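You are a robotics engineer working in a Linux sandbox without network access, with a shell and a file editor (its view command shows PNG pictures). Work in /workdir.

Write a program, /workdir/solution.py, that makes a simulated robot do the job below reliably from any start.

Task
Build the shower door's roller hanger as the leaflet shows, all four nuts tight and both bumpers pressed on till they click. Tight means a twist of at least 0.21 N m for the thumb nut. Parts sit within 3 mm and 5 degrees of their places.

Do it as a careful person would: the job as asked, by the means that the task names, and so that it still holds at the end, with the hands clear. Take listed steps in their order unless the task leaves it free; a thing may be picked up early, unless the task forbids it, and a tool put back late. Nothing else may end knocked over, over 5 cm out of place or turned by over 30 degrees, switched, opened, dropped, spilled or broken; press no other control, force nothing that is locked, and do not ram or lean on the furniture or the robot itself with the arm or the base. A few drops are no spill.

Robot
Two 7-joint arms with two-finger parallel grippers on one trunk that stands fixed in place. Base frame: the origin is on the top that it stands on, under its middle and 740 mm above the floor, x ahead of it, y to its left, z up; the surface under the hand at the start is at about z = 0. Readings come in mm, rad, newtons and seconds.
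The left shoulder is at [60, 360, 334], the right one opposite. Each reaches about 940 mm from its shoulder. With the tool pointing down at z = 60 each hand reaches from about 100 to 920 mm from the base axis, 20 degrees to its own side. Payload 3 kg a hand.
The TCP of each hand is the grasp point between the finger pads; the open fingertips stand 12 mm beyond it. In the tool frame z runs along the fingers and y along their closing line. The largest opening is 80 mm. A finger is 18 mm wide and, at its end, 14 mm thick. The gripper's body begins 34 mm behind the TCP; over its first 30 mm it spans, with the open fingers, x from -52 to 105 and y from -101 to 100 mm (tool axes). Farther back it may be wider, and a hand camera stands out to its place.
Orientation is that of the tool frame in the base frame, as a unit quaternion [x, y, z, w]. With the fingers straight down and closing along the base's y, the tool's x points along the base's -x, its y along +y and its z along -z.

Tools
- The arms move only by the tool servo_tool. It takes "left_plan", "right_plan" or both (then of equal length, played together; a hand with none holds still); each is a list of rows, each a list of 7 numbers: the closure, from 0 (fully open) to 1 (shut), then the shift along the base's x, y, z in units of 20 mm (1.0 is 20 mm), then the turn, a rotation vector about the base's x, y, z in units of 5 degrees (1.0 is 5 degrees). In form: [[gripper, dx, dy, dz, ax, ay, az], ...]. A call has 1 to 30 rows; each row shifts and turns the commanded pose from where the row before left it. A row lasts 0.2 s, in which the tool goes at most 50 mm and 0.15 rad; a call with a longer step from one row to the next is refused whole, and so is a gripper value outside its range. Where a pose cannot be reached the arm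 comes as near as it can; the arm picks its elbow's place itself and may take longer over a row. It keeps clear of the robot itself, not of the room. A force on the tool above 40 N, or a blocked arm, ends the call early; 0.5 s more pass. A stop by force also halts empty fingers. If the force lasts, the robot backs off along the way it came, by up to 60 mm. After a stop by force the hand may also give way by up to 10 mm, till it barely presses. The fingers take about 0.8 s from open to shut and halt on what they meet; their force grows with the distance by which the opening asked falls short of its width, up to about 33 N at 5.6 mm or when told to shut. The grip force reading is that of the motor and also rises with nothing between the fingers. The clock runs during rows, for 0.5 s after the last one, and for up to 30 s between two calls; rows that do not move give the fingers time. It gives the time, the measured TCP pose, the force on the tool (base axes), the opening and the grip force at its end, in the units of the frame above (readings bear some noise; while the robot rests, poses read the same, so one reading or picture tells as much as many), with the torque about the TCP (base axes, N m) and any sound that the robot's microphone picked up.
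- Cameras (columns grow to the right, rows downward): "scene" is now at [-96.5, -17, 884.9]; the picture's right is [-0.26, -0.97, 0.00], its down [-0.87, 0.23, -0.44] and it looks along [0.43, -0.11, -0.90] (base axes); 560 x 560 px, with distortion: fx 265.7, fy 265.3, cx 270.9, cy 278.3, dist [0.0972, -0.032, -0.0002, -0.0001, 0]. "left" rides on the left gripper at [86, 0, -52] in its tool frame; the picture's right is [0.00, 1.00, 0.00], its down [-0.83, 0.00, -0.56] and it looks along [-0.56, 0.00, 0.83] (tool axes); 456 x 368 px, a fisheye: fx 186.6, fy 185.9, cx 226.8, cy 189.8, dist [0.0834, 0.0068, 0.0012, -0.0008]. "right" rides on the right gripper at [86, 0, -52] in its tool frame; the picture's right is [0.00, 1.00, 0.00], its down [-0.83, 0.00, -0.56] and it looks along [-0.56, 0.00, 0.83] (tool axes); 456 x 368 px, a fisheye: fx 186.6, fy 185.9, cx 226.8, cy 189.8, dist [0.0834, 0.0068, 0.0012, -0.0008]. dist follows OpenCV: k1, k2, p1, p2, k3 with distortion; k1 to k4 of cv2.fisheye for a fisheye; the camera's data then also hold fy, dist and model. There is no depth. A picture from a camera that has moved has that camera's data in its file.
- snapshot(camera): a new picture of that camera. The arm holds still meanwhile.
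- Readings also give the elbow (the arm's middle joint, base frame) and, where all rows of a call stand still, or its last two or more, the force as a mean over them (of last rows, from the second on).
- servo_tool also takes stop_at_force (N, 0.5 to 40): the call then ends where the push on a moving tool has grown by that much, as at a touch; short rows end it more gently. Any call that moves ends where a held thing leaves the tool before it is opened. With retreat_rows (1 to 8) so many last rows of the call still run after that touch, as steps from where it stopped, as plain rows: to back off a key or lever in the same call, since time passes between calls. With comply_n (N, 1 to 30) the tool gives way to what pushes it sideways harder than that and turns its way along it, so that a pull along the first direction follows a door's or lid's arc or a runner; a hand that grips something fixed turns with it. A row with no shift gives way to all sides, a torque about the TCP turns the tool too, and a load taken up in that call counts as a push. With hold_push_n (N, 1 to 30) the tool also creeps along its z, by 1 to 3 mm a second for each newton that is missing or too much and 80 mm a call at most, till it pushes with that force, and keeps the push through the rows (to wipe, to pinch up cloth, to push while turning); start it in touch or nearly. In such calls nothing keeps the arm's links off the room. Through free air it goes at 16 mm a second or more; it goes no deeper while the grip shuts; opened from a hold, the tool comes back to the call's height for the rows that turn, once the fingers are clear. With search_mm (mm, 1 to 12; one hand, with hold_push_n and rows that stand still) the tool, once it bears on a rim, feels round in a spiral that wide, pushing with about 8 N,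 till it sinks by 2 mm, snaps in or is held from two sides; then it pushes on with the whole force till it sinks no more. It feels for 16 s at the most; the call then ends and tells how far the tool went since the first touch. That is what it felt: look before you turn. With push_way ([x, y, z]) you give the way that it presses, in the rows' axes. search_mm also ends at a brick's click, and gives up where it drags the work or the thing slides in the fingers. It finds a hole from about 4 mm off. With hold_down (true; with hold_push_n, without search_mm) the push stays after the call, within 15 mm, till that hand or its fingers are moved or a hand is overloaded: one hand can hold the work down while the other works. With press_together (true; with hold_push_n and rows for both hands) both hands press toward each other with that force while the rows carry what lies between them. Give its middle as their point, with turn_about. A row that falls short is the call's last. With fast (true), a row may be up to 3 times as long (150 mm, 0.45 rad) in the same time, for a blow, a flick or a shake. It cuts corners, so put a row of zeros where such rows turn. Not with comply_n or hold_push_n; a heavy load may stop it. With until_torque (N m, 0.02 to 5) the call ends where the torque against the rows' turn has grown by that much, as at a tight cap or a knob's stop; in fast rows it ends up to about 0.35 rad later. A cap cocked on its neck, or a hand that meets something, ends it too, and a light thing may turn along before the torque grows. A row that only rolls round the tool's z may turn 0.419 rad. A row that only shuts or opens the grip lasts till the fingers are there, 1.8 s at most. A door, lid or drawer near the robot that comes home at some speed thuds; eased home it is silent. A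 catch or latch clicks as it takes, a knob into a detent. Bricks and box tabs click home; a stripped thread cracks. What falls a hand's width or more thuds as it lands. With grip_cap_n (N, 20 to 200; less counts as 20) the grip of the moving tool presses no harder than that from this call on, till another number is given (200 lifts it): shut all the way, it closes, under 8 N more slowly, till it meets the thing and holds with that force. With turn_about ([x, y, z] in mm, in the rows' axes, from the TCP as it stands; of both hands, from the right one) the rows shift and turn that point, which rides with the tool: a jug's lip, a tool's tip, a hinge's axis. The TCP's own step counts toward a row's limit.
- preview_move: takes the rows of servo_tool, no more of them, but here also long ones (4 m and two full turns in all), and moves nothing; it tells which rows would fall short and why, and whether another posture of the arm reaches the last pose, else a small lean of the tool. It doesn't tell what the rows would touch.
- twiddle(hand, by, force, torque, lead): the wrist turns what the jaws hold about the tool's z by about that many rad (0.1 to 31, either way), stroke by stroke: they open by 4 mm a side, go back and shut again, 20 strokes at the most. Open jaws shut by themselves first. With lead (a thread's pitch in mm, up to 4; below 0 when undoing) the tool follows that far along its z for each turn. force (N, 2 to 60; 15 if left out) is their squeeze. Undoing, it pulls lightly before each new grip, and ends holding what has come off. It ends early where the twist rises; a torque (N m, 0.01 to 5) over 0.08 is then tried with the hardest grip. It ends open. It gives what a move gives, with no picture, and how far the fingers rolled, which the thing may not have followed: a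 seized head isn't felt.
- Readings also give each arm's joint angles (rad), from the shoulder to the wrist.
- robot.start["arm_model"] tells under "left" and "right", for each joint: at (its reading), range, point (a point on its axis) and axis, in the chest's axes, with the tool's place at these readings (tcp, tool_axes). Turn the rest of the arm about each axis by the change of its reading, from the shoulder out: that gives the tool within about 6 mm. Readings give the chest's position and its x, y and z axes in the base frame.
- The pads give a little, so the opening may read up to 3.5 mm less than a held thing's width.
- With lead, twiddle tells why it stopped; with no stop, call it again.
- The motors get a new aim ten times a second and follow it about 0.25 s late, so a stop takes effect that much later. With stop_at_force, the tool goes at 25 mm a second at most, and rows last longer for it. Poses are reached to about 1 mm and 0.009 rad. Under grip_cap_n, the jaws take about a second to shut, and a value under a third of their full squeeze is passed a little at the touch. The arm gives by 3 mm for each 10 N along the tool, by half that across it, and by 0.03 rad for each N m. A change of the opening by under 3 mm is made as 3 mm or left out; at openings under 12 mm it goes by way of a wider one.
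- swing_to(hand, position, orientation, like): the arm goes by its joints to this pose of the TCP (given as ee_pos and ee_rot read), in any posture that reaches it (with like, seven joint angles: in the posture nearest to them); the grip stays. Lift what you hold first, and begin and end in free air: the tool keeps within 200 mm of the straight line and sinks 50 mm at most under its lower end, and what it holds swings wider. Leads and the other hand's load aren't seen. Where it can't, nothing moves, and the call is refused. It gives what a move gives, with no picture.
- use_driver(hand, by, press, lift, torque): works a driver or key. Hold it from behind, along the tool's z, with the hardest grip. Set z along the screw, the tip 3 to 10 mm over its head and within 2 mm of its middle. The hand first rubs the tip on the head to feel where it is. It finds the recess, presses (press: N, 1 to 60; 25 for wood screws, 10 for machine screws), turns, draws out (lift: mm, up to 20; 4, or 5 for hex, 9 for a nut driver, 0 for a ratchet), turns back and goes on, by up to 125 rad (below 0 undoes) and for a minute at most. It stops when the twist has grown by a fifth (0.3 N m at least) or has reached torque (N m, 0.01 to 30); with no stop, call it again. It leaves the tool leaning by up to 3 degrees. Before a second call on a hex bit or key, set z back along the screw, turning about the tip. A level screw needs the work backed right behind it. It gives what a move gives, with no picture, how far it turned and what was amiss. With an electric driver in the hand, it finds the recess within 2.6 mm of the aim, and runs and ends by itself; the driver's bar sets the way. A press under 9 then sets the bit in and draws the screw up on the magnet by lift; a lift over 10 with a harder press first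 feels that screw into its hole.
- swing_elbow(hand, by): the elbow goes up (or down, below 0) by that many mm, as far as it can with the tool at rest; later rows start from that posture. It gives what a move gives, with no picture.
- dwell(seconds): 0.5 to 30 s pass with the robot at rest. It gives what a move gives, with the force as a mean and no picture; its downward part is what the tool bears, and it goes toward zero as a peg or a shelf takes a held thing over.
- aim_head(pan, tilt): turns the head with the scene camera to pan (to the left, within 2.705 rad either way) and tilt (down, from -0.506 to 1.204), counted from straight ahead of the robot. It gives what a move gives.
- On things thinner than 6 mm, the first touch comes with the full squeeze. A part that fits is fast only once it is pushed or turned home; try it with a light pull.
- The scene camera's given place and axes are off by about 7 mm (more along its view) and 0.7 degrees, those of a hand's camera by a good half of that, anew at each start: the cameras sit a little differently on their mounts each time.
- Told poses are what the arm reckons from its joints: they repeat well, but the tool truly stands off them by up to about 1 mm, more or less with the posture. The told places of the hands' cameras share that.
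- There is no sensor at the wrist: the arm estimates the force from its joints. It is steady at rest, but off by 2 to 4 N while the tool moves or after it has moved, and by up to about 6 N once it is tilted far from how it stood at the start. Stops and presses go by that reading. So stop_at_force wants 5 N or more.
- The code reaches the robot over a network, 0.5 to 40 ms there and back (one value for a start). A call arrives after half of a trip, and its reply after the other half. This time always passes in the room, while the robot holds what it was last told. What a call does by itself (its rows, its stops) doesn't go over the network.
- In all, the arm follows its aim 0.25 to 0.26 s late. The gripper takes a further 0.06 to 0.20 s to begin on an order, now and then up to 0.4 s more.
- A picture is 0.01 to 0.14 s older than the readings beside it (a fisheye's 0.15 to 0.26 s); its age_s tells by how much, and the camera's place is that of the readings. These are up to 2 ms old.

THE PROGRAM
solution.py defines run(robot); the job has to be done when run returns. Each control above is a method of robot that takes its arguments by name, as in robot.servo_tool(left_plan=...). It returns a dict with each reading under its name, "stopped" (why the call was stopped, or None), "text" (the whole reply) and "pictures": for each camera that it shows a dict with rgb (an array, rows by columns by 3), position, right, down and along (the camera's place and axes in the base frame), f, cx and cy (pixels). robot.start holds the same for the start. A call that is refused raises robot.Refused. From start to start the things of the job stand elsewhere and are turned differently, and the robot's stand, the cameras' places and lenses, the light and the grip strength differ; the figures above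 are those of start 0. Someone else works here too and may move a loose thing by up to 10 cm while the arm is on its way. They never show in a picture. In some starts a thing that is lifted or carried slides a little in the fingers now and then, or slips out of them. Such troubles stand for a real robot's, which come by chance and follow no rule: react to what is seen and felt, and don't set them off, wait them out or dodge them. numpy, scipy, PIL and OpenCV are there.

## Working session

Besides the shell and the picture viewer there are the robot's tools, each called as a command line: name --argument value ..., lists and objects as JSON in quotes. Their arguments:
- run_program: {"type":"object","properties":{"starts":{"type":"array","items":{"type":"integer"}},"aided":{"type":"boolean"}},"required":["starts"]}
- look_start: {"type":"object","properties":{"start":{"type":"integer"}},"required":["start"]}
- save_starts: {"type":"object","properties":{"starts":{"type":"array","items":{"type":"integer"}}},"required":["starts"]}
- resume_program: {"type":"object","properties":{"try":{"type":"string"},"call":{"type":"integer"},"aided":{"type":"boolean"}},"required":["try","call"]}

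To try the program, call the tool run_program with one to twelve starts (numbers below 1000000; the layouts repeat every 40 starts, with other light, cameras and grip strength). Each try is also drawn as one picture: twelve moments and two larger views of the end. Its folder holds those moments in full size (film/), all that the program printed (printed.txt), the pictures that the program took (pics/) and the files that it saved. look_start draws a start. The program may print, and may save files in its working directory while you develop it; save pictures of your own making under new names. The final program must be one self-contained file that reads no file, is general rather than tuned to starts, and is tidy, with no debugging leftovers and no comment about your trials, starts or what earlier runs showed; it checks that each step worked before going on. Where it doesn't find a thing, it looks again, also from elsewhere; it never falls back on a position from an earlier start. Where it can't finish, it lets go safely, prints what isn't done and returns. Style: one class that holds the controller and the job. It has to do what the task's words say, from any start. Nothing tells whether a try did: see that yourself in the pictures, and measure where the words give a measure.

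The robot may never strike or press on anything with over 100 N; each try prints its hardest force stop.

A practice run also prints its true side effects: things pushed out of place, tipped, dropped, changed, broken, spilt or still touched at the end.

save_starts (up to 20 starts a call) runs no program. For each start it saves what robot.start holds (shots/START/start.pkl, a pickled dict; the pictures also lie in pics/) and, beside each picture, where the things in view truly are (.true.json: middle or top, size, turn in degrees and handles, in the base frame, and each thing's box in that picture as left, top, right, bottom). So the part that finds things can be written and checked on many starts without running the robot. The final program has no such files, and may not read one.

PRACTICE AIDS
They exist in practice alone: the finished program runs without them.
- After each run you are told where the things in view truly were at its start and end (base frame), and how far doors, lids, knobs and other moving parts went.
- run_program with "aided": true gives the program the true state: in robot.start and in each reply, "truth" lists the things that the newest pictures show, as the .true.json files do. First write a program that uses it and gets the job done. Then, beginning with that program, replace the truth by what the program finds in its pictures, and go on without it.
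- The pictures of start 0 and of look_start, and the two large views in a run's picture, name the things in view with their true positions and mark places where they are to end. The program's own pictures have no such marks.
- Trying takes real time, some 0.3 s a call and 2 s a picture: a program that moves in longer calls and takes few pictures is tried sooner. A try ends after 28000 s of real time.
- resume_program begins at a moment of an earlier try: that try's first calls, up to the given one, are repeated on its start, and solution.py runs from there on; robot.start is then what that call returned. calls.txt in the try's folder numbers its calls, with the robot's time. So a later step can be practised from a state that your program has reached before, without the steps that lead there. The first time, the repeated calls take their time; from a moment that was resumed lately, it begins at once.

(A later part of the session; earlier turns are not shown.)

```bash
cd /workdir; cat src/a0_head.py src/a1_shapes.py src/a2_vision.py
```

```text
"""Builds the shower door's roller hanger: bushes, rollers, washers and nuts on the axle studs;
gasket, sleeves, clamp bar and nuts on the clamp studs; a bumper on each pin.

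Lengths are in mm and angles in rad. A tool pose is (x, y, z, yaw, lean): the fingers close along
a level line that yaw turns about the vertical, and lean tips the tool about that line (above 0:
the hand camera goes up). Yaw is not wrapped, so it also tells how far the wrist is wound.
"""
from itertools import chain, islice, product
from types import SimpleNamespace

import cv2
import numpy as np
from scipy.optimize import least_squares
from scipy.spatial.transform import Rotation

DEG = np.pi / 180
TAU = 2 * np.pi
UP = np.array([0.0, 0.0, 1.0])
HANDS = ("left", "right")
OTHER = {"left": "right", "right": "left"}
CAMERA_AT = np.array([86.0, 0.0, -52.0])
CAMERA_LOOKS = np.array([-0.559, 0.0, 0.829])

PLATE = SimpleNamespace(half=(56.0, 120.0), corner=14.5, top=8.0, under=3.5)
LEAFLET = SimpleNamespace(half=(97.0, 210.0), top=266.0, foot=9.0, slope=58.4 * DEG)
LEVEL = np.eye(3)[:2]
UPSIDE_DOWN = np.diag([-1.0, 1.0, -1.0])
LEANS = np.array([-32, -25, -12, 0, 15, 30, 42, 50]) * DEG
STEEP_LEANS = np.array([-32, -25, 42, 50, 55]) * DEG
TRAVEL_Z = 90.0
LOOK_BACK = 45.0
PITCH = 1.25
THREAD = 15.0
TIGHT = 0.24
SEEN_SEATED = 4.5


class Mishap(Exception):
    """A step went wrong and may be tried again."""


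# ---------------------------------------------------------------------- geometry

def unit(v):
    return v / np.maximum(np.linalg.norm(v, axis=-1, keepdims=True), 1e-9)


def wrap(angle, period=TAU):
    return (angle + period / 2) % period - period / 2


def heading(yaw):
    return np.array([np.cos(yaw), np.sin(yaw), 0.0])


def turned(yaw):
    return Rotation.from_rotvec(yaw * UP).as_matrix()


def tipped(angle):
    return Rotation.from_rotvec([0, angle, 0]).as_matrix()


def tool_axes(poses):
    """The tool's axes, as the columns of a matrix, for one pose or many."""
    poses = np.asarray(poses, float)
    cy, sy, cl, sl = np.cos(poses[..., 3]), np.sin(poses[..., 3]), np.cos(poses[..., 4]), np.sin(poses[..., 4])
    x = np.stack([-cy * cl, -sy * cl, sl], -1)
    y = np.stack([-sy, cy, 0 * cy], -1)
    return np.stack([x, y, np.cross(x, y)], -1)


def shifted(poses, offset):
    poses = np.array(poses, float)
    poses[..., :3] += offset
    return poses


def backed(poses, distance):
    return shifted(poses, -tool_axes(poses)[..., 2] * np.asarray(distance)[..., None])


def raised(poses, height):
    """Backed along the fingers till the TCP is at least that high."""
    poses = np.asarray(poses, float)
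    return backed(poses, np.maximum(height - poses[..., 2], 0) / np.cos(poses[..., 4]))


def prism(place, yaw, half, radius, top, bottom=0.0):
    """An upright obstacle: a rectangle of these half sizes, grown by the radius. Nothing passes under it."""
    return np.array([place[0], place[1], yaw, half[0], half[1], radius, bottom, top], float)


def prism_distance(points, prisms):
    """From each point to each prism; the prisms' index comes last."""
    x, y, yaw, half_x, half_y, radius, _, top = np.asarray(prisms, float).reshape(-1, 8).T
    dx, dy = points[..., :1] - x, points[..., 1:2] - y
    along = np.maximum(np.abs(dx * np.cos(yaw) + dy * np.sin(yaw)) - half_x, 0)
    across = np.maximum(np.abs(dy * np.cos(yaw) - dx * np.sin(yaw)) - half_y, 0)
    side, above = np.hypot(along, across) - radius, points[..., 2:] - top
    return np.hypot(np.maximum(side, 0), np.maximum(above, 0)) + np.minimum(np.maximum(side, above), 0)


def hand_spheres(opening):
    """Spheres (x, y, z, radius) in the tool frame that fill the fingers, hand, camera and wrist."""
    pad = opening / 2
    half = [(x, pad + y, 9, 3) for x in (-6, 0, 6) for y in (3, 11)]
    half += [(0, pad + 9, -1, 9), (0, pad + 12, -13, 11), (0, pad + 15, -25, 12)]
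    half += [(x, y, -50, 16) for x in (-10, 10) for y in (14, 38, 62, 85)]
    half += [(0, y, -80, 29) for y in (15, 45, 73)]
    half += [(-44, y, z, 9) for y in (7, 22) for z in (-54, -80)]
    whole = half + [(x, -y, z, r) for x, y, z, r in half]
    whole += [(92, 0, -64, 19), (60, 0, -82, 9), (45, 45, -135, 28), (0, 0, -145, 46), (0, 0, -190, 48), (0, 0, -235, 50)]
    return np.array(whole, float)


def lowest_tcp(lean):
    """The TCP's height above a surface that the fingertips just clear."""
    return 13.2 * np.cos(lean) + 9.8 * np.abs(np.sin(lean))


def by_fingertips(poses):
    """The poses that bring the lowest of the shut fingertips to where these poses have the TCP."""
    poses = np.asarray(poses, float)
    return shifted(backed(poses, 12), 9 * np.sign(poses[..., 4:]) * tool_axes(poses)[..., 0])


def hand_side(poses):
    """The level direction from the fingertips to a leaning hand."""
    return np.sign(poses[:, 4:]) * np.c_[np.cos(poses[:, 3]), np.sin(poses[:, 3]), np.zeros(len(poses))]


# ---------------------------------------------------------------------- the parts and their seats

def rim(half, corner, spacing):
    """Points round a rectangle with rounded corners (or a circle), and their outward normals."""
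    inner = np.array(half) - corner
    count = 4 * int(np.ceil(max(corner * TAU / spacing, 16) / 4)) if corner else 0
    normals = [heading(TAU * (k + 0.5) / count)[:2] for k in range(count)]
    points = [np.sign(normal) * inner + corner * normal for normal in normals]
    for normal in np.array([[1, 0], [-1, 0], [0, 1], [0, -1]]):
        count = int(2 * inner @ np.abs(normal[::-1]) / spacing)
        points += [normal * half + normal[::-1] * inner * (2 * (k + 0.5) / count - 1) for k in range(count)]
        normals += [normal] * count
    return np.c_[points, np.zeros(len(points))], np.c_[normals, np.zeros(len(normals))]


def circle(radius):
    return rim((radius, radius), radius, 3.0)


def make_kind(name, count, width, height, hole, grip, tint, rings=None, hub=None, length=0, blind=False, store=0.0):
    """A kind of part, with its edges about its middle; z runs along its bore and x along a strip.

    grip: the TCP's height above its bottom. tint: ranges of brightness, warmth and redness against the table's.
    rings: (radius, height) of its round edges if it is no plain cylinder. store: how high it lies at first."""
    half = (length / 2 or width / 2, width / 2)
    holes_at = (-45, 45) if length else (0,)
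    rings, edges = np.array(rings or [(width / 2, 0), (width / 2, height)], float), []
    taper = np.arctan2(rings[-2, 0] - rings[-1, 0], rings[-1, 1] - rings[-2, 1])
    for radius, z in rings:
        points, normals = rim(half, 0, 4.0) if length else circle(radius)
        edges.append((points + UP * z, normals, normals, np.full(len(points), 1 if z else -1)))
    for radius in filter(None, (hole, hub)):
        points, normals = circle(radius)
        edges += [(points + [x, 0, z], normals, 0 * normals, np.full(len(points), 1 if z else -1))
                  for x in holes_at for z in ((0,) if blind else (0, height))]
    points, outward, sides, ends = map(np.concatenate, zip(*edges))
    flanks = [(side * width / 2, z - height / 2) for z in np.arange(3, height - 2, 2.5) for side in (1, -1) if not length]
    return SimpleNamespace(name=name, count=count, width=width, height=height, hole=hole, grip=grip, store=store,
                           tint=np.array(tint).T, length=length, holes_at=holes_at, blind=blind, one_way=bool(taper > 0),
                           radius=rings[:, 0].max(), rings=rings - [0, height / 2], on_side=tipped(TAU / 4 + taper),
                           points=points - UP * height / 2, tangents=np.cross(UP, outward), sides=sides, ends=ends,
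                           flanks=np.array(flanks).reshape(-1, 2))


GREY = [(-0.4, -0.07), (-0.16, 0.02)]
BUSH = make_kind("bush", 2, 15, 20, 4.6, 20, [(-1.2, 0.7), (0.22, 1.3), (-0.03, 0.3)], [(11, 0), (11, 3), (7.5, 20)])
ROLLER = make_kind("roller", 2, 50, 16, 8, 14, [(-0.15, 0.9), *GREY], hub=13)
WASHER = make_kind("washer", 2, 27, 5, 4.5, 12.5, [(-2.6, -0.55), (-0.4, 0.15), (-0.15, 0.12)], store=18)
NUT = make_kind("nut", 4, 28, 12, 4.7, 16, [(-0.6, 0.9), *GREY])
GASKET = make_kind("gasket", 1, 32, 4, 5, 11.5, [(-1.0, 0.3), (0.45, 1.4), (0.3, 0.9)], length=140, store=12)
SLEEVE = make_kind("sleeve", 2, 18, 10, 4.6, 13, [(-1.3, 0.3), (-1.5, -0.4), (-0.8, -0.17)])
BAR = make_kind("clamp bar", 1, 32, 6, 5, 12, [(-0.7, 0.8), *GREY], length=140, store=12)
BUMPER = make_kind("bumper", 2, 18, 22, 4.3, 19, [(-1.1, 0.1), *GREY], [(9, 0), (8, 21.6)], blind=True)
KINDS = (GASKET, BAR, ROLLER, WASHER, BUSH, SLEEVE, NUT, BUMPER)

AXLE_STUD, CLAMP_STUD, PIN = (26, 70, 44), (-33, 45, 39), (-33, 103, 18)
# The part, its stud (x, y, top), the height of its seat and how well a picture must match for it to count as there.
LEAFLET_STEPS = [(BUSH, AXLE_STUD, 8, 0.33), (ROLLER, AXLE_STUD, 11, 0.4), (WASHER, AXLE_STUD, 28, 0.46),
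                 (NUT, AXLE_STUD, 33, 0.39), (GASKET, CLAMP_STUD, 8, 0.4), (SLEEVE, CLAMP_STUD, 12, 0.37),
                 (BAR, CLAMP_STUD, 22, 0.45), (NUT, CLAMP_STUD, 28, 0.3), (BUMPER, PIN, 8, 0.4)]
SEATS = [SimpleNamespace(kind=kind, middle=np.array([x, side * y, bottom + kind.height / 2]), on_end=top - bottom,
                         least_match=match, name={1: "left ", 0: "", -1: "right "}[side] + kind.name
                         + {AXLE_STUD: " (axle stud)", CLAMP_STUD: " (clamp studs)", PIN: ""}[x, y, top])
         for kind, (x, y, top), bottom, match in LEAFLET_STEPS for side in ((0,) if kind.length else (1, -1))]


def make_thing(kind, place, axes, score=0.0, askew=False):
    """A part as it is thought to lie. It is askew if it leans on something or lies on top of another."""
    return SimpleNamespace(kind=kind, place=place, axes=axes, score=score, askew=askew, distance=np.inf, sure_of_ends=0.0)


def sided(kind):
    """Whether the part has a right way up. A nut's two faces look alike, but its thread catches from one only."""
    return kind.one_way or kind is NUT


def steady_within(kind, on_side):
    """How far askew the part may be let go and still come to rest on its end, or on its side."""
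    on_end = np.arctan2(kind.rings[0, 0], kind.height / 2)
    return 0.6 * (TAU / 4 - on_end if on_side else on_end)


def standing(thing):
    return abs(thing.axes[2, 2]) > 0.7


def upright(thing):
    return standing(thing) and not thing.askew and (thing.axes[2, 2] > 0 or not sided(thing.kind))


def half_height(kind, axes):
    """How far the part reaches below its middle when it is turned like this."""
    return -np.min(axes[..., 2, :] @ kind.points.T, -1)


def yaw_of(thing):
    """The direction along a strip, or the one in which a round part's bore is tipped."""
    x, y, _ = thing.axes[:, 0 if thing.kind.length or abs(thing.axes[2, 2]) > 0.999 else 2]
    return np.arctan2(y, x)


def across(thing, poses):
    """Whether the fingers close square to the part's bore in these poses."""
    return np.abs(tool_axes(poses)[..., 1] @ thing.axes[:, 2]) < 0.2


def widest(thing):
    """The most that can lie between fingers that close on the part."""
    kind = thing.kind
    if kind.length:
        return np.ptp(kind.points @ thing.axes.T @ heading(yaw_of(thing) + TAU / 4))
    if upright(thing):
        return kind.width
    return 2 * kind.radius if standing(thing) and not thing.askew else np.hypot(2 * kind.radius, kind.height)


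def prism_of(thing):
    kind = thing.kind
    heights = thing.place[2] + half_height(kind, -thing.axes), thing.place[2] - half_height(kind, thing.axes)
    if kind.length:
        return prism(thing.place, yaw_of(thing), (kind.length / 2, widest(thing) / 2), 0, *heights)
    if standing(thing):
        return prism(thing.place, 0, (0, 0), kind.radius, *heights)
    return prism(thing.place, yaw_of(thing), (kind.height / 2, kind.radius), 0, *heights)


def beneath(thing, prisms):
    """Which of these prisms lie under the part's middle; the plate and the low stands count even if it hangs over them."""
    return (prism_distance(thing.place * [1, 1, 0], prisms) <= 0) & (prisms[:, -1] < max(thing.place[2], 13))


def spheres_of(thing):
    """Spheres that cover the part."""
    along = np.linspace(-60, 60, 7) if thing.kind.length else np.zeros(1)
    radius = np.hypot(thing.kind.radius, thing.kind.height / 2) + 2
    return np.c_[thing.place + np.outer(along, thing.axes[:, 0]), np.full(len(along), radius)]


# ---------------------------------------------------------------------- pictures

def make_view(picture, blockers):
    """A picture made ready for measuring. Blockers are spheres (x, y, z, radius) that hide what is behind them."""
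    axes = Rotation.from_matrix(np.column_stack([picture[key] for key in ("right", "down", "along")])).as_matrix()
    log = np.log(cv2.GaussianBlur(np.asarray(picture["rgb"], np.float32), (0, 0), 0.7) + 8)
    colour = log @ np.float32([[1 / 3, 1, 1], [1 / 3, 0, -1], [1 / 3, -1, 0]])
    gx, gy = (cv2.Sobel(colour, cv2.CV_32F, *order) / 8 for order in ((1, 0), (0, 1)))
    strongest = cv2.dilate((gx * gx + gy * gy).sum(-1), np.ones((3, 3), np.uint8))
    edges = np.dstack([(gx * gx - gy * gy).sum(-1), 2 * (gx * gy).sum(-1)]) / (strongest[..., None] + 0.03 ** 2)
    place = np.array(picture["position"], float)
    return SimpleNamespace(told_place=place, told_axes=axes, place=place, axes=axes, blockers=blockers,
                           fisheye=picture.get("model") == "fisheye", dist=np.array(picture.get("dist", np.zeros(5))),
                           focus=np.array([picture["f"], picture.get("fy", picture["f"])]),
                           middle=np.array([picture["cx"], picture["cy"]]), colour=colour, edges=edges)


def remounted(view, error):
    """The view with its camera shifted (mm) and turned (0.01 rad) in its own axes."""
    return SimpleNamespace(**{**vars(view), "place": view.told_place + view.told_axes @ error[:3],
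                              "axes": view.told_axes @ Rotation.from_rotvec(error[3:6] / 100).as_matrix()})


def project(view, points):
    x, y, z = np.moveaxis((np.asarray(points, float) - view.place) @ view.axes, -1, 0)
    k = view.dist
    if view.fisheye:
        radius = np.maximum(np.hypot(x, y), 1e-9)
        angle = np.arctan2(radius, z)
        scale = angle * np.polyval([*k[3::-1], 1], angle ** 2) / radius
        u, v = x * scale, y * scale
    else:
        x, y = x / np.maximum(z, 1), y / np.maximum(z, 1)
        square = x * x + y * y
        scale = np.polyval([k[4], k[1], k[0], 1], np.minimum(square, 2.5))
        u = x * scale + 2 * k[2] * x * y + k[3] * (square + 2 * x * x)
        v = y * scale + 2 * k[3] * x * y + k[2] * (square + 2 * y * y)
    return np.stack([u, v], -1) * view.focus + view.middle


def sample(image, pixels, how=cv2.INTER_LINEAR):
    count = pixels[..., 0].size
    flat = np.resize(pixels.astype(np.float32), (count // 1000 + 1, 1000, 2))
    return cv2.remap(image, flat, None, how).reshape(-1, image.shape[2])[:count].reshape(*pixels.shape[:-1], -1)


def in_sight(view, points):
    pixels, size = project(view, points), np.array(view.colour.shape[1::-1])
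    framed = np.all((pixels > 5) & (pixels < size - 6), -1)
    if view.fisheye:
        framed &= np.linalg.norm(pixels - size / 2, axis=-1) < size[0] / 2 - 12
    rays, centres = points - view.place, view.blockers[:, :3] - view.place
    along = unit(rays) @ centres.T
    struck = (np.sum(centres ** 2, -1) - along ** 2 < view.blockers[:, 3] ** 2) & (along > 0)
    return framed & ~np.any(struck & (along < np.linalg.norm(rays, axis=-1, keepdims=True)), -1)


def contour(kind, places, axes, eye):
    """For each place of such a part: points on its edges, their directions and which of them face the eye.
    The axes are the same for all places, or one set for each."""
    local_eye = (eye - places)[:, None] @ axes
    to_eye = local_eye - kind.points
    facing = (kind.ends * unit(to_eye)[..., 2] > 0.2) | (np.sum(kind.sides * to_eye, -1) > 0)
    flanks = unit(np.cross(local_eye, UP)) * kind.flanks[:, :1] + UP * kind.flanks[:, 1:]
    points = np.concatenate([np.broadcast_to(kind.points, to_eye.shape), flanks], 1)
    tangents = np.vstack([kind.tangents, np.tile(UP, (len(kind.flanks), 1))])
    from_side = np.abs(unit(local_eye)[..., 2]) < 0.9
    return (places[:, None] + points @ axes.swapaxes(-1, -2), tangents @ axes.swapaxes(-1, -2),
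            np.hstack([facing, np.repeat(from_side, len(kind.flanks), 1)]))


def edge_match(view, kind, places, axes):
    """From 0 to 1: how well the picture's edges follow those of such a part, at each of these places."""
    points, tangents, facing = contour(kind, places, axes, view.place)
    pixels = project(view, points)
    u, v = np.moveaxis(unit(project(view, points + 0.2 * tangents) - pixels), -1, 0)
    agreement = np.sum(sample(view.edges, pixels) * np.stack([v * v - u * u, -2 * u * v], -1), -1)
    return np.sum(agreement * facing, 1) / facing.sum(1)


def plate_outline(plate, eye):
    """The outline of the plate (x, y, z, yaw) as the eye sees it, and its outward normals."""
    points, normals = (rows @ turned(plate[3]).T for rows in rim(PLATE.half, PLATE.corner, 5))
    near = np.sum((eye - points - plate[:3]) * normals, 1) > 0
    return points + plate[:3] + UP * np.where(near, PLATE.under, PLATE.top)[:, None], normals


def dark_borders(view, points, outward, reach):
    """Near each point: the pixel where it turns from dark to light outward, the border's normal and whether there is one."""
    pixels = project(view, points)
    normals = unit(project(view, points + 0.2 * np.cross(UP, outward)) - pixels)[:, ::-1] * [1, -1]
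    normals *= np.sign(np.sum((project(view, points + 0.2 * outward) - pixels) * normals, -1, keepdims=True))
    steps = np.arange(-reach - 0.75, reach + 0.76, 0.25)
    light = sample(view.colour, pixels[:, None] + steps[:, None] * normals[:, None], cv2.INTER_CUBIC)[..., 0]
    light = np.exp(light - light.max(1, keepdims=True))
    rise = light[:, 4:] - light[:, :-4]
    best = rise[:, 1:-1].argmax(1) + 1
    before, peak, after = (rise[np.arange(len(best)), best + step] for step in (-1, 0, 1))
    offset = steps[2:-2][best] + 0.125 * np.clip((after - before) / np.maximum(2 * peak - before - after, 1e-6), -2, 2)
    found = (peak >= np.maximum(np.maximum(before, after), 0.08)) & (light.min(1) < 0.6) & in_sight(view, points)
    return pixels + offset[:, None] * normals, normals, found


def fit_plate(views, plate, error, reaches, calibrate=False):
    """The plate's pose that fits its outline in these views, or None, and the camera's error: its shift, its turn and
    how far its blur moves a border. The error is fitted too if asked for."""
    first = np.r_[plate[:2], 0, plate[3], error]
    spread = np.r_[50, 50, 0.01 if calibrate else 0.5, 1, [3, 3, 8, 0.7, 0.7, 0.7, 0.5] if calibrate else [1e-3] * 7]

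    def outlines(guess):
        mounted = [remounted(view, guess[4:]) for view in views]
        return [(view, *plate_outline(guess[:4], view.place)) for view in mounted]

    def misses(guess):
        return np.concatenate([np.sum((project(view, points) - pixels) * normals, 1)[found] + guess[10]
                               for (view, points, _), (pixels, normals, found) in zip(outlines(guess), borders)])

    best = first
    for reach in reaches:
        borders = [dark_borders(*outline, reach) for outline in outlines(best)]
        best = least_squares(lambda guess: np.r_[misses(guess), 0.5 * (guess - first) / spread], best, f_scale=0.4,
                             loss="cauchy" if reach < 4 else "soft_l1", x_scale=np.minimum(spread, 1)).x
    sides = np.vstack([rim(PLATE.half, PLATE.corner, 5)[1][found] for _, _, found in borders])[np.abs(misses(best)) < 0.7]
    on_sides, on_ends = np.sum(np.abs(sides[:, :2]) > 0.7, 0) / len(views)
    return (best[:4], best[4:]) if on_sides >= 12 and on_ends >= 6 and on_sides + on_ends >= 26 else (None, error)


def top_view(view, centre, reach, step, height):
    """A square grid of points on a level plane, and their colours."""
    x, y = np.mgrid[-reach:reach + 1:step, -reach:reach + 1:step]
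    points = np.stack([x + centre[0], y + centre[1], np.full(x.shape, float(height))], -1)
    return points, sample(view.colour, project(view, points))


def best_pattern(points, feature, boxes, yaws):
    """Where weighted boxes (x, y, half sizes, weight) gather the most of a top view's feature: score and (x, y, yaw)."""
    step = points[1, 0, 0] - points[0, 0, 0]
    reach = int(max(np.hypot(abs(box[0]) + box[2], abs(box[1]) + box[3]) for box in boxes) / step) + 1
    grid = np.moveaxis(np.mgrid[-reach:reach + 1, -reach:reach + 1], 0, -1) * step
    best = (-np.inf, None)
    for yaw in yaws:
        local = grid @ turned(yaw)[:2, :2]
        covers = [np.clip((box[2:4] - np.abs(local - box[:2])) / step + 0.5, 0, 1).prod(-1) for box in boxes]
        kernel = sum(box[4] * cover / cover.sum() for box, cover in zip(boxes, covers))
        scores = cv2.filter2D(feature.astype(np.float32), -1, kernel, borderType=cv2.BORDER_CONSTANT)
        if scores.max() > best[0]:
            best = (scores.max(), np.r_[points.reshape(-1, 3)[scores.argmax(), :2], yaw])
    return best


def home_in(view, kind, place, axes, slides, span, spin=UP, angles=(0.0,)):
    """Slides a part (by up to span, along the given directions) and turns it till its edges match the picture best."""
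    step = 1.3 * np.linalg.norm(place - view.place) / view.focus[0]
    count, angles = int(np.ceil(span / step)), np.array(angles)
    angle_step = np.ptp(angles) / max(len(angles) - 1, 1)
    for _ in range(4):
        places = place + np.indices([2 * count + 1] * len(slides)).reshape(len(slides), -1).T @ slides * step
        places -= count * step * np.sum(slides, 0)
        turns = Rotation.from_rotvec(angles[:, None] * spin).as_matrix() @ axes
        scores = np.array([edge_match(view, kind, places, turn) for turn in turns])
        best_turn, best_place = np.unravel_index(scores.argmax(), scores.shape)
        place, axes = places[best_place], turns[best_turn]
        step, count, angle_step = step / 2.5, 2, angle_step / 2.5
        angles = np.unique(np.arange(-2, 3) * angle_step)
    return make_thing(kind, place, axes, score=scores.max())


def tinted(colours, kind):
    return np.all((colours > kind.tint[0]) & (colours < kind.tint[1]), -1)


def bare(colours):
    """Which of these colours are the table's own, lit or in shadow."""
    return np.all(np.abs(colours - [-0.15, 0.04, 0.01]) < [0.5, 0.11, 0.05], -1)


def colours_at(view, points):
    return sample(view.colour, project(view, points)) - view.table


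def skin(thing):
    """Points on the part's upper side."""
    kind = thing.kind
    if kind.length:
        return thing.place + rim((60, 10), 0, 10)[0] @ thing.axes.T + UP * kind.height / 2
    if standing(thing):
        return thing.place + circle((kind.width / 2 + kind.hole) / 2)[0] + UP * kind.height / 2
    return thing.place + np.outer(np.linspace(-0.3, 0.3, 5), thing.axes[:, 2] * kind.height) + UP * kind.width / 2


def hole_depth(view, thing):
    """How much darker the hole in the end that faces the camera is than its border, and how squarely that end faces."""
    kind = thing.kind
    facing = thing.axes[:, 2] @ unit(view.place - thing.place)
    holes = thing.place + np.array([[x, 0, np.sign(facing) * kind.height / 2] for x in kind.holes_at]) @ thing.axes.T
    middle, border = (colours_at(view, holes[:, None] + circle(radius)[0] @ thing.axes.T)[..., 0]
                      for radius in (kind.hole / 3, kind.hole + 2.5))
    return np.max(np.median(border, 1) - np.median(middle, 1)), facing


def blobs(view, kind, centre, reach, height):
    """Places (x, y, yaw) on this level where a patch of the part's colour and size stands out."""
    points, colours = top_view(view, centre, int(reach + kind.length / 2) // 2 * 2 + 30, 2, height)
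    like = tinted(colours - view.table, kind).astype(np.float32)
    if kind.length:
        boxes = [(0, 0, 70, 16, 1.0), (0, 23, 70, 5, -0.35), (0, -23, 70, 5, -0.35), (77, 0, 5, 16, -0.15), (-77, 0, 5, 16, -0.15)]
        score, place = best_pattern(points[::2, ::2], like[::2, ::2], boxes, np.arange(0, 180, 4) * DEG)
        return [place] if score > 0.5 else []
    distance = 2 * np.hypot(*np.mgrid[-22:23, -22:23])
    inner, outer = distance < kind.radius, np.abs(distance - kind.radius - 10) < 4
    scores = cv2.filter2D(like, -1, inner / inner.sum() - outer / outer.sum())
    scores = cv2.GaussianBlur(scores, (0, 0), 1.2)
    peaks = (scores > 0.3) & (scores == cv2.dilate(scores, np.ones((9, 9), np.uint8)))
    return [np.r_[point[:2], 0] for point in points[peaks]]


def left_over(view, kind, prisms):
    """The view with only those edges that border on the part's colour and are no outline of these known things."""
    kept = cv2.dilate(tinted(view.colour - view.table, kind).astype(np.uint8), np.ones((5, 5), np.uint8))
    for x, y, yaw, half_x, half_y, radius, bottom, top in prisms:
        border = rim((half_x + radius, half_y + radius), radius, 4)[0] @ turned(yaw).T
        pixels = project(view, np.vstack([border + [x, y, bottom], border + [x, y, top]]))
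        solid = np.zeros_like(kept)
        cv2.fillConvexPoly(solid, np.round(cv2.convexHull(pixels.astype(np.float32)) * 16).astype(np.int32), 1, shift=4)
        kept &= 1 - cv2.morphologyEx(solid, cv2.MORPH_GRADIENT, np.ones((5, 5), np.uint8))
    return SimpleNamespace(**{**vars(view), "edges": view.edges * kept[..., None]})


def guesses(views, kind, centre, prisms, random):
    """Places and axes worth trying round this centre: level on top of whatever is there, and slanted through pairs
    of points that have the part's colour in all views."""
    level = top_view(views[0], centre, 150, 2, 0)[0].reshape(-1, 3)
    level[:, 2] = np.max((prism_distance(level, prisms) < 0) * prisms[:, -1], 1) + kind.height / 2
    cloud = centre * [1, 1, 0] + random.uniform([-170, -170, 0], [170, 170, 60], (250000, 3))
    for view in views:
        cloud = cloud[tinted(colours_at(view, cloud), kind) | ~in_sight(view, cloud)]
    cloud = cloud[(prism_distance(cloud, prisms).min(1) > 0) & (np.sum([in_sight(view, cloud) for view in views], 0) > 1)]
    ends = cloud[random.integers(max(len(cloud), 1), size=(2, 10 ** 6 * bool(len(cloud))))]
    spans = np.linalg.norm(ends[0] - ends[1], axis=1) / (kind.length or 2 * kind.radius)
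    ends = ends[:, (spans > 0.6) & (spans < 1.05)][:, :30000]
    along = unit(ends[0] - ends[1])
    aside = unit(np.cross(random.normal(size=along.shape), along))
    return (np.vstack([level, ends.mean(0)]),
            np.vstack([np.tile(np.eye(3), (len(level), 1, 1)), np.stack([along, aside, np.cross(along, aside)], -1)]))


def fit_freely(views, kind, places, axes, prisms, random):
    """The pose at any height and slant that matches all views best. Of these guesses ever fewer are kept,
    and each is shaken ever more gently. A dark washer on its edge looks like any streak, so it must match better."""
    def rate(views, places, axes):
        if len(places) > 2000:
            return np.r_[rate(views, places[:2000], axes[:2000]), rate(views, places[2000:], axes[2000:])]
        inside = places[:, None] + core @ axes.swapaxes(1, 2)
        sunk = np.maximum(1 - prism_distance(inside, prisms).min((1, 2)), half_height(kind, axes) - places[:, 2] - 2)
        slant = np.linalg.norm(axes[:, :2, 2], axis=1) * (kind is WASHER)
        return np.mean([edge_match(view, kind, places, axes) for view in views], 0) - 0.05 * np.maximum(sunk, 0) - 0.2 * slant

    core = rim((60, 12), 0, 20)[0] if kind.length else circle(0.4 * kind.width)[0][::2]
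    blurred = [SimpleNamespace(**{**vars(view), "edges": cv2.GaussianBlur(view.edges, (0, 0), 1.2)}) for view in views]
    scores = rate(blurred, places, axes)
    levers = np.array([kind.radius, *[kind.length / 2 or kind.radius] * 2])
    for count, shake in zip(np.geomspace(400, 4, 14).astype(int), np.geomspace(2.5, 0.25, 14)):
        best, tries = np.argsort(-scores)[:count], min(4000 // count, 150)
        jolts = shake * random.normal(size=(len(best), tries, 6)) * (np.arange(tries) > 0)[:, None]
        places = (places[best, None] + jolts[..., :3]).reshape(-1, 3)
        axes = np.repeat(axes[best], tries, 0) @ Rotation.from_rotvec((jolts[..., 3:] / levers).reshape(-1, 3)).as_matrix()
        scores = rate(blurred if shake > 1 else views, places, axes)
        best = scores.reshape(-1, tries).argmax(1) + tries * np.arange(len(best))
        places, axes, scores = places[best], axes[best], scores[best]
    place, axes = places[scores.argmax()], axes[scores.argmax()]
    return make_thing(kind, place, axes if axes[2, 2] > 0 or kind.one_way else axes @ UPSIDE_DOWN, scores.max(), askew=True)
```

```bash
cd /workdir; cat src/b0_motion.py src/c0_plan.py
```

```text
class HangerBuilder:
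    """The controller and the job."""

    def __init__(self, robot):
        self.robot = robot
        self.reading = dict(robot.start)
        self.chest = np.array(robot.start["chest position"], float)
        self.arm = {hand: SimpleNamespace(**{key: np.array(value) for key, value in model.items()})
                    for hand, model in robot.start["arm_model"].items()}
        self.closure = dict.fromkeys(HANDS, 0.0)
        self.camera_error = {camera: np.zeros(7) for camera in (*HANDS, "scene")}
        self.table_colour = {}
        self.park_poses = {}
        self.parked_spheres = {}
        self.plate = np.zeros(4)
        self.to_wall = None
        self.leaflet = None
        self.leaflet_score = 0.0
        self.things = []
        self.stands = []
        self.astray = set()
        self.bare_spots = set()
        self.visited = {hand: [] for hand in HANDS}
        self.done = []
        self.begun = None
        self.seat_hands = HANDS
        self.seat_lean = 0.0
        self.held = None
        self.last_seen = {}
        self.knocks = 0
        self.random = np.random.default_rng(0)

    # ------------------------------------------------------------------ readings and rows

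    def call(self, control, **arguments):
        reply = getattr(self.robot, control)(**arguments)
        self.reading.update(reply)
        held = self.held
        if held and (self.opening(held.hand) < held.least or "left the tool" in (reply["stopped"] or "")):
            self.held = None
            self.lose(held.kind, self.pose(held.hand)[:3])
            raise Mishap(f"the {held.kind.name} slipped out of the fingers")
        return reply

    def joints(self, hand):
        return np.array(self.reading[hand + "_joint angles"], float)

    def opening(self, hand):
        return float(self.reading[hand + "_gripper_width"])

    def axes(self, hand):
        return Rotation.from_quat(self.reading[hand + "_ee_rot"]).as_matrix()

    def pose(self, hand):
        axes, q = self.axes(hand), self.joints(hand)
        wound = self.sense(hand) * (q[0] + q[2] - q[4] * np.cos(q[5]) - q[6])
        yaw = wound + wrap(np.arctan2(-axes[0, 1], axes[1, 1]) - wound)
        return np.array([*self.reading[hand + "_ee_pos"], yaw, np.arctan2(axes[2, 0], -axes[2, 2])])

    def row(self, hand, shift=(0, 0, 0), turn=(0, 0, 0)):
        return [self.closure[hand], *(float(v) / 20 for v in shift), *(float(v) / (5 * DEG) for v in turn)]

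    def rows_through(self, hand, poses, start=None):
        """Rows to these poses from the measured pose, or from the pose given as the start."""
        place, axes = (self.pose(hand)[:3], self.axes(hand)) if start is None else (start[:3], tool_axes(start))
        turns = Rotation.from_matrix(np.concatenate([axes[None], tool_axes(poses)]))
        return [self.row(hand, shift, turn) for shift, turn in
                zip(np.diff(np.vstack([place, poses[:, :3]]), axis=0), (turns[1:] * turns[:-1].inv()).as_rotvec())]

    def play(self, hand, rows, **options):
        """Plays the rows; a few at a time, with an eye on the elbow, if that could reach the wall."""
        cramped = self.leaflet is not None and self.wall_distance(self.shoulder(hand)) < 400 and len(rows) > 1 and not options
        count = 3 if cramped else 30
        for first in range(0, len(rows), count):
            reply = self.call("servo_tool", **{hand + "_plan": rows[first:first + count]}, **options)
            if reply["stopped"]:
                break
            if cramped:
                self.mind_elbow(hand)
        return reply

    def mind_elbow(self, hand):
        """Brings the elbow back on top if it has drifted toward the wall."""
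        postures = np.vstack([self.joints(hand), self.posture(hand, self.pose(hand)[None])[0]])
        centres, radii = self.arm_spheres(hand, postures)
        gap, gap_on_top = (self.room_distance(centres) - radii)[:, 3:].min(1)
        self.note("  elbow", hand, gap, gap_on_top, self.reading[hand + "_elbow"]) if gap < 110 else None
        if gap < min(110, gap_on_top - 25):
            self.call("swing_elbow", hand=hand, by=200)

    def path(self, hand, stops, step, turn, start=None):
        """Poses from stop to stop; long legs arc round the shoulder instead of cutting by it."""
        centre = self.shoulder(hand)[:2]
        start = self.pose(hand) if start is None else start
        poses = []
        for stop in stops:
            ends = np.array([start, stop], float)
            radius = np.linalg.norm(ends[:, :2] - centre, axis=1)
            bearing = np.arctan2(ends[:, 1] - centre[1], ends[:, 0] - centre[0])
            length = np.linalg.norm(ends[1, :3] - ends[0, :3])
            arcs = np.linalg.norm(ends[1, :2] - ends[0, :2]) > 120
            if arcs:
                length = np.linalg.norm([np.ptp(radius), np.ptp(bearing) * radius.max(), np.ptp(ends[:, 2])])
            count = int(max(1, np.ceil(length / step), np.ceil(np.linalg.norm(ends[1, 3:] - ends[0, 3:]) / turn)))
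            leg = np.linspace(*ends, count + 1)[1:]
            if arcs:
                radius, bearing = np.linspace(*radius, count + 1)[1:], np.linspace(*bearing, count + 1)[1:]
                leg[:, :2] = centre + radius[:, None] * np.c_[np.cos(bearing), np.sin(bearing)]
            poses.append(leg)
            start = ends[1]
        return np.vstack(poses)

    def glide(self, hand, *stops, step=45.0, still=0, **options):
        rows = self.rows_through(hand, self.path(hand, stops, step, 0.13))
        return self.play(hand, rows + [self.row(hand)] * still, **options)

    def set_opening(self, hand, opening):
        self.closure[hand] = float(np.clip(1 - opening / 80, 0, 1))

    def grip(self, hand, opening, **options):
        self.set_opening(hand, opening)
        return self.play(hand, [self.row(hand)], **options)

    # ------------------------------------------------------------------ kinematics and clearance

    def shoulder(self, hand):
        return self.arm[hand].point[0] + self.chest

    def sense(self, hand):
        return np.sign(self.arm[hand].axis[0][2])

    def bearing(self, hand, places):
        offset = np.asarray(places, float)[..., :2] - self.shoulder(hand)[:2]
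        return np.arctan2(offset[..., 1], offset[..., 0])

    def forward(self, hand, q):
        """For many postures: points on the joints' axes, those axes, the TCP and the tool's axes."""
        arm = self.arm[hand]
        turn, shift = np.tile(np.eye(3), (len(q), 1, 1)), np.tile(self.chest, (len(q), 1))
        points, axes = [], []
        for point, axis, angle in zip(arm.point, unit(arm.axis), (q - arm.at).T):
            points.append(turn @ point + shift)
            axes.append(turn @ axis)
            turn = turn @ Rotation.from_rotvec(angle[:, None] * axis).as_matrix()
            shift = points[-1] - turn @ point
        return np.stack(points, 1), np.stack(axes, 1), turn @ arm.tcp + shift, turn @ arm.tool_axes.T

    def posture(self, hand, poses):
        """Joint angles with the elbow on top, and how far they stay from their limits (below 0: out of reach)."""
        axes, sense = tool_axes(poses), self.sense(hand)
        bearing = self.bearing(hand, poses[:, :3] - 200 * axes[..., 2])
        q = np.tile([0, 0.4, 0, 2.1, 0, 0.5, 0], (len(poses), 1))
        q[:, 0], q[:, 6] = sense * bearing, sense * (bearing - poses[:, 3])
        for pull in [0.2] * 8 + [0.0] * 6:
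            points, spins, tcp, now = self.forward(hand, q)
            turn = Rotation.from_matrix(axes @ now.transpose(0, 2, 1)).as_rotvec()
            error = np.hstack([(poses[:, :3] - tcp) / 300, turn])
            jacobian = np.concatenate([np.cross(spins, tcp[:, None] - points) / 300, spins], 2)
            untwist = -pull * q * [0, 0, 1, 0, 1, 0, 0]
            left = error - np.einsum("njk,nj->nk", jacobian, untwist)
            normal = jacobian.transpose(0, 2, 1) @ jacobian + 2e-3 * np.eye(6)
            change = untwist + (jacobian @ np.linalg.solve(normal, left[..., None]))[..., 0]
            q += change / np.maximum(1, np.abs(change).max(1, keepdims=True) / 0.5)
        low, high = self.arm[hand].range.T
        slack = np.minimum(q - low, high - q)
        slack[:, 3] = np.minimum(slack[:, 3], q[:, 3] - 0.65)
        return q, np.where(np.linalg.norm(error, axis=1) < 0.01, slack.min(1), -1.0)

    def arm_spheres(self, hand, q):
        """Spheres that fill the upper arm (the first seven) and the forearm, for many postures."""
        points, axes, _, _ = self.forward(hand, q)
        shoulder, upper, elbow, wrist, flange = (points[:, i] for i in (1, 2, 3, 4, 6))
        fore = elbow + (wrist - elbow) - axes[:, 4] * np.sum((wrist - elbow) * axes[:, 4], -1, keepdims=True)
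        centres = [shoulder + side * axes[:, 1] for side in (-70, 0, 70)]
        centres += [shoulder + share * (upper - shoulder) for share in (0.25, 0.5, 0.75, 1.0)]
        centres += [elbow + side * axes[:, 3] for side in (-55, 55)]
        centres += [fore + share * (wrist - fore) for share in (0.0, 0.25, 0.5, 0.75, 1.0)]
        centres += [wrist + side * axes[:, 5] for side in (-55, 55)]
        return np.stack(centres, 1), np.array([60.0] * 14 + [48.0] * 2)

    def robot_prisms(self):
        """The robot's fixed parts as they are, and the core of them from which it keeps its arms 25 mm away."""
        body = [prism((0, 0), 0, (0, 0), 50, 45), prism((10, 0), 0, (40, 20), 5, 110), prism((-20, 0), 0, (10, 0), 22, 900)]
        core = [prism((0, 0), 0, (0, 0), 29, 36), prism((-27, 0), 0, (0, 0), 14, 108)]
        for hand in HANDS:
            foot = self.shoulder(hand)
            body += [prism(foot, 0, (0, 0), 58, 390), prism(foot - [70, 0, 0], 0, (65, 74), 20, 18)]
            core += [prism(foot, 0, (0, 0), 74, 140), prism(foot - [60, 0, 0], 0, (60, 0), 76, 87),
                     prism(foot - [97, 0, 0], 0, (70, 0), 89.5, 20)]
        return body, core

    def leaflet_distance(self, points):
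        x, y, yaw = self.leaflet
        foot = np.array([x, y, LEAFLET.foot])
        outline = prism(foot + LEAFLET.half[0] * heading(yaw), yaw, LEAFLET.half, 0, LEAFLET.top)
        normal = np.cos(LEAFLET.slope) * UP - np.sin(LEAFLET.slope) * heading(yaw)
        return np.maximum(prism_distance(points, outline)[..., 0], (points - foot) @ normal)

    def wall_distance(self, points):
        """A wall may stand right behind the leaflet."""
        return 2 * LEAFLET.half[0] - (points[..., :2] - self.leaflet[:2]) @ self.to_wall

    def room_distance(self, points):
        return np.minimum(self.leaflet_distance(points), self.wall_distance(points))

    def clearance(self, hand, poses, opening, prisms=()):
        """For each pose: the joints' slack and the gaps to the robot itself, to the room and to the table and things."""
        q, slack = self.posture(hand, poses)
        spheres = hand_spheres(opening)
        load = spheres_of(self.held) if self.held and self.held.hand == hand and self.held.kind.length else spheres[:0]
        spheres = np.vstack([load, spheres])
        centres = poses[:, None, :3] + spheres[:, :3] @ tool_axes(poses).transpose(0, 2, 1)
        arm, arm_radii = self.arm_spheres(hand, q)
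        moving, radii = np.concatenate([centres, arm[:, 7:]], 1), np.r_[spheres[:, 3], arm_radii[7:]]
        fingers = np.r_[spheres[:, 2] > -30, np.zeros(len(arm_radii) - 7, bool)]
        slimmer = np.r_[np.where(spheres[:, 2] > -30, 4.5, 0) + np.where(spheres[:, 2] < -100, 3, 0), 18 + 0 * arm_radii[7:]]
        body, core = (prism_distance(moving, parts).min(-1) for parts in self.robot_prisms())
        to_robot = np.minimum(body - 3, core + slimmer - 25)
        if OTHER[hand] in self.parked_spheres:
            parked = self.parked_spheres[OTHER[hand]]
            apart = np.linalg.norm(moving[:, :, None] - parked[:, :3], axis=-1) - parked[:, 3]
            to_robot = np.minimum(to_robot, apart.min(-1) - 25)
        to_own = np.linalg.norm(centres[:, :, None] - arm[:, None, :7], axis=-1).min(-1) - 72 - spheres[:, 3]
        to_things = np.minimum(prism_distance(moving, prisms).min(-1, initial=999), np.where(fingers, 999, moving[..., 2]))
        leaflet, wall = ((distance(moving) - radii).min(1) for distance in (self.leaflet_distance, self.wall_distance))
        return SimpleNamespace(slack=slack, robot=np.minimum((to_robot - radii).min(1), to_own.min(1)), leaflet=leaflet,
                               wall=wall, room=np.minimum(leaflet, wall), things=(to_things - radii)[:, len(load):].min(1))

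    # ------------------------------------------------------------------ choosing poses and ways

    def easy_yaw(self, hand, places):
        """The yaw at which the wrist is in the middle of its range."""
        return self.bearing(hand, places) - self.sense(hand) * self.arm[hand].range[6].mean()

    def poses_at(self, hand, place, yaws, leans):
        """All these yaws with all these leans, the wrist wound as little as can be."""
        yaws, leans = (grid.ravel() for grid in np.meshgrid(yaws, leans))
        easy = self.easy_yaw(hand, place)
        return np.c_[np.tile(place, (len(yaws), 1)), easy + wrap(yaws - easy), leans]

    def on_plate(self, point):
        return self.plate[:3] + turned(self.plate[3]) @ point

    def seated(self, seat):
        """The part as it is to sit."""
        return make_thing(seat.kind, self.on_plate(seat.middle), turned(self.plate[3] + TAU / 4))

    def plate_prism(self):
        return prism(self.plate, self.plate[3], np.array(PLATE.half) - PLATE.corner, PLATE.corner, PLATE.top, PLATE.under)

    def obstacles(self, around=None, without=None):
        """All that stands on the table, but for this part, what it lies on or goes over, and loose parts of this kind."""
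        studs = [prism(self.on_plate([x, side * y, 0]), 0, (0, 0), 4, top, PLATE.top)
                 for x, y, top in (AXLE_STUD, CLAMP_STUD, PIN) for side in (1, -1)]
        parts = [thing for thing in self.things if thing.kind is not without] + [self.seated(seat) for seat in self.done]
        prisms = np.array([self.plate_prism(), *studs, *map(prism_of, parts), *self.stands])
        if around is None:
            return prisms
        return prisms[~beneath(around, prisms) & (np.linalg.norm(prisms[:, :2] - around.place[:2], axis=1) > 5)]

    def costs(self, hand, moves, opening, prisms, daring=0.0):
        """How awkward each move (a list of poses) is; infinite where it would touch something or is out of reach.
        Daring lets it come that much nearer to the robot, which then has the last word."""
        gaps = self.clearance(hand, moves.reshape(-1, 5), opening, prisms)
        slack, robot, room, things = (gap.reshape(len(moves), -1).min(1)
                                      for gap in (gaps.slack, gaps.robot, gaps.room, gaps.things))
        cost = (np.maximum(0.4 - slack, 0) * 8 + np.maximum(45 - robot, 0) / 12 + np.maximum(10 - robot, 0) / 3
                + np.maximum(40 - room, 0) / 15 + np.maximum(12 - things, 0) / 4 + 0.6 * self.parked(hand)
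                + 0.2 * np.abs(moves[:, 0, 3] - self.easy_yaw(hand, moves[:, 0])))
        return np.where((slack > 0.04) & (robot > -daring) & (room > 8) & (things > 1.5), cost, np.inf)

    def options(self, hand, moves, opening, prisms, extra=0.0, daring=0.0, thing=None):
        """The moves that can be made. Those like one that was tried for this step before cost more."""
        costs = self.costs(hand, moves, opening, prisms, daring) + extra
        for pose in self.visited[hand]:
            costs += 1.5 * np.all(np.abs(moves[:, -1] - pose) < [20, 20, 20, 0.4, 0.15], 1)
        return [SimpleNamespace(hand=hand, stops=stops, opening=opening, cost=cost, thing=thing)
                for stops, cost in zip(moves, costs) if np.isfinite(cost)]

    def routes(self, hand, goal, opening, winding):
        """Ways from the present pose to the goal that keep clear of things, the simplest first."""
        start, prisms = self.pose(hand), self.obstacles()

        def gaps(poses):
            gaps = self.clearance(hand, poses, opening, prisms)
            return np.c_[100 * gaps.slack, gaps.robot, gaps.leaflet, gaps.wall, gaps.things]

        limits = np.minimum([5, 0, 20, 20, 8], gaps(np.array([start, goal])).min(0) - 3)

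        def clear_part(start, stops):
            """The poses of a way as far as it is clear, and whether that is all of it."""
            poses = self.path(hand, stops, 30, 0.2, start)
            clear = np.logical_and.accumulate(np.all(gaps(poses) >= limits, 1))
            return poses[clear], clear[-1]

        for stops in chain(self.plain_ways(hand, start, goal), self.winding_ways(hand, start, goal, clear_part) if winding else ()):
            if clear_part(start, stops)[1]:
                yield stops

    def plain_ways(self, hand, start, goal):
        if np.linalg.norm(goal[:2] - start[:2]) < 30 and np.abs(goal[3:] - start[3:]).max() < 0.3:
            yield [goal]
        for height in (TRAVEL_Z, 170, 280):
            yield [raised(start, height), raised(goal, height), goal]
        for height in (130, 280, 400):
            for radius in (430, 310, 540):
                ring = [np.r_[(self.shoulder(hand) + radius * heading(self.bearing(hand, end)))[:2], height, end[3], end[4] / 2]
                        for end in (start, goal)]
                yield [raised(start, min(height, 280)), *ring, raised(goal, min(height, 280)), goal]
        drawn_in = [self.drawn_in(hand, end) for end in (start, goal)]
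        for first, last in product((130, 280, 450), repeat=2):
            yield [raised(start, first), *drawn_in, raised(goal, last), goal]

    def drawn_in(self, hand, place):
        """The pose on the bearing of this place in which the arm is folded up enough to pass the head's mast."""
        bearing = self.bearing(hand, place)
        return np.r_[(self.shoulder(hand) + 230 * heading(bearing))[:2], 450, bearing, 0]

    def winding_ways(self, hand, start, goal, clear_part):
        """Ways found by growing a tree of clear legs at random from each end till the two trees meet."""
        def grow(tree, target):
            branch = min(tree, key=lambda branch: np.linalg.norm((branch[-1] - target) * [1, 1, 1, 120, 200]))
            poses, reached = clear_part(branch[-1], [target])
            tree += [branch + [pose] for pose in poses[-1:]]
            return len(poses), reached

        trees = None
        for turn in range(500):
            trees = trees or [[[end], [end, raised(end, TRAVEL_Z)]] for end in (start, goal)]
            tree, other = trees[turn % 2], trees[1 - turn % 2]
            target = tree[self.random.integers(len(tree))][-1]
            if self.random.random() < 0.2:
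                target = self.drawn_in(hand, target)
            else:
                target = target + self.random.normal(size=5) * [130, 130, 110, 0.6, 0.35]
                target[2], target[4] = np.clip(target[2], TRAVEL_Z, 600), np.clip(target[4], LEANS[0], LEANS[-1])
            if grow(tree, target)[0] and grow(other, tree[-1][-1])[1]:
                way, stops, trees = trees[0][-1] + trees[1][-1][-2::-1], [], None
                while len(way) > 1:
                    way = way[next((i for i in range(len(way) - 1, 1, -1) if clear_part(way[0], [way[i]])[1]), 1):]
                    stops.append(way[0])
                yield stops

    def objection(self, hand, stops):
        """What the robot itself has against following these stops from where it is, or None."""
        for coarse in (1.0, 1.4, 2.0, 3.0):
            poses = self.path(hand, stops, 60 * coarse, 0.4 * coarse)
            if len(poses) <= 30:
                break
        try:
            text = self.robot.preview_move(**{hand + "_plan": self.rows_through(hand, poses)})["text"]
        except self.robot.Refused as refusal:
            return str(refusal)
        return text if "fall short" in text else None

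    def arrived(self, hand, goal):
        error = self.pose(hand) - goal
        return np.linalg.norm(error[:3]) < 6 and np.abs(wrap(error[3:])).max() < 0.06

    def move(self, hand, *stops, **options):
        """A move through free air."""
        if self.glide(hand, *stops, **options)["stopped"]:
            self.knocks += 1
            raise Mishap(f"the {hand} arm was stopped on its way")
        return self.arrived(hand, stops[-1])

    def travel(self, hand, stops, opening, winding):
        """Goes to the first of the stops, if the arm can get there and on through the others."""
        for route in islice(self.routes(hand, stops[0], opening, winding), 6 if winding else 3):
            objection = self.objection(hand, [*route, *stops[1:]])
            if objection is None:
                if not self.held:
                    self.set_opening(hand, opening)
                return self.move(hand, *route, step=25.0 if self.held else 45.0)
            if "no clear posture" in objection:
                break
        return False

    def approach(self, options):
        """Goes to the start of the best option that an arm can follow, and returns that option."""
        options = sorted(options, key=lambda option: option.cost)
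        for winding, hand in product((False, True), dict.fromkeys(option.hand for option in options)):
            self.park(OTHER[hand])
            for fresh_posture in (False, True):
                if fresh_posture and not self.untwist(hand):
                    break
                for option in [option for option in options if option.hand == hand][:2 if winding else 10]:
                    self.visited[hand].append(option.stops[-1])
                    if self.travel(hand, option.stops, option.opening, winding):
                        return option
        return None

    def untwist(self, hand):
        """The elbow drifts aside over many moves: brings it back on top if it has, and tells whether it had."""
        if np.abs(self.joints(hand)[[2, 4]]).max() < 0.35 and self.parked(hand):
            return False
        self.park(hand, limit=0.35)
        return True

    def choose_park_poses(self):
        """For each arm a pose out of the other's way: out to its side, or high up if the wall is there."""
        for hand in HANDS:
            side = np.sign(self.shoulder(hand)[1])
            for bearing, radius, height in ((90, 480, 300), (65, 480, 300), (0, 300, 620), (-30, 300, 620), (-60, 300, 620)):
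                pose = np.r_[(self.shoulder(hand) + radius * heading(side * bearing * DEG))[:2], height, side * bearing * DEG, 0]
                if self.clearance(hand, pose[None], 80).room[0] > 60:
                    break
            centres, radii = self.arm_spheres(hand, self.posture(hand, pose[None])[0])
            self.park_poses[hand] = pose
            self.parked_spheres[hand] = np.vstack([np.c_[centres[0], radii], np.r_[pose[:3] + 90 * UP, 115]])

    def parked(self, hand):
        return np.linalg.norm(self.pose(hand)[:3] - self.park_poses[hand][:3]) < 30

    def park(self, hand, limit=1.0):
        """Takes the arm out of the other's way, and there gives it a fresh posture if it is twisted past the limit."""
        goal = self.park_poses[hand]
        if not self.parked(hand) and not self.travel(hand, [goal], self.opening(hand), winding=True):
            self.move(hand, shifted(self.pose(hand), UP * max(0, 320 - self.pose(hand)[2])))
        if not self.parked(hand) or np.abs(self.joints(hand)[[2, 4]]).max() > limit:
            try:
                self.call("swing_to", hand=hand, position=goal[:3].tolist(), like=self.posture(hand, goal[None])[0][0].tolist(),
                          orientation=Rotation.from_matrix(tool_axes(goal)).as_quat().tolist())
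            except self.robot.Refused:
                if not self.parked(hand):
                    raise
```

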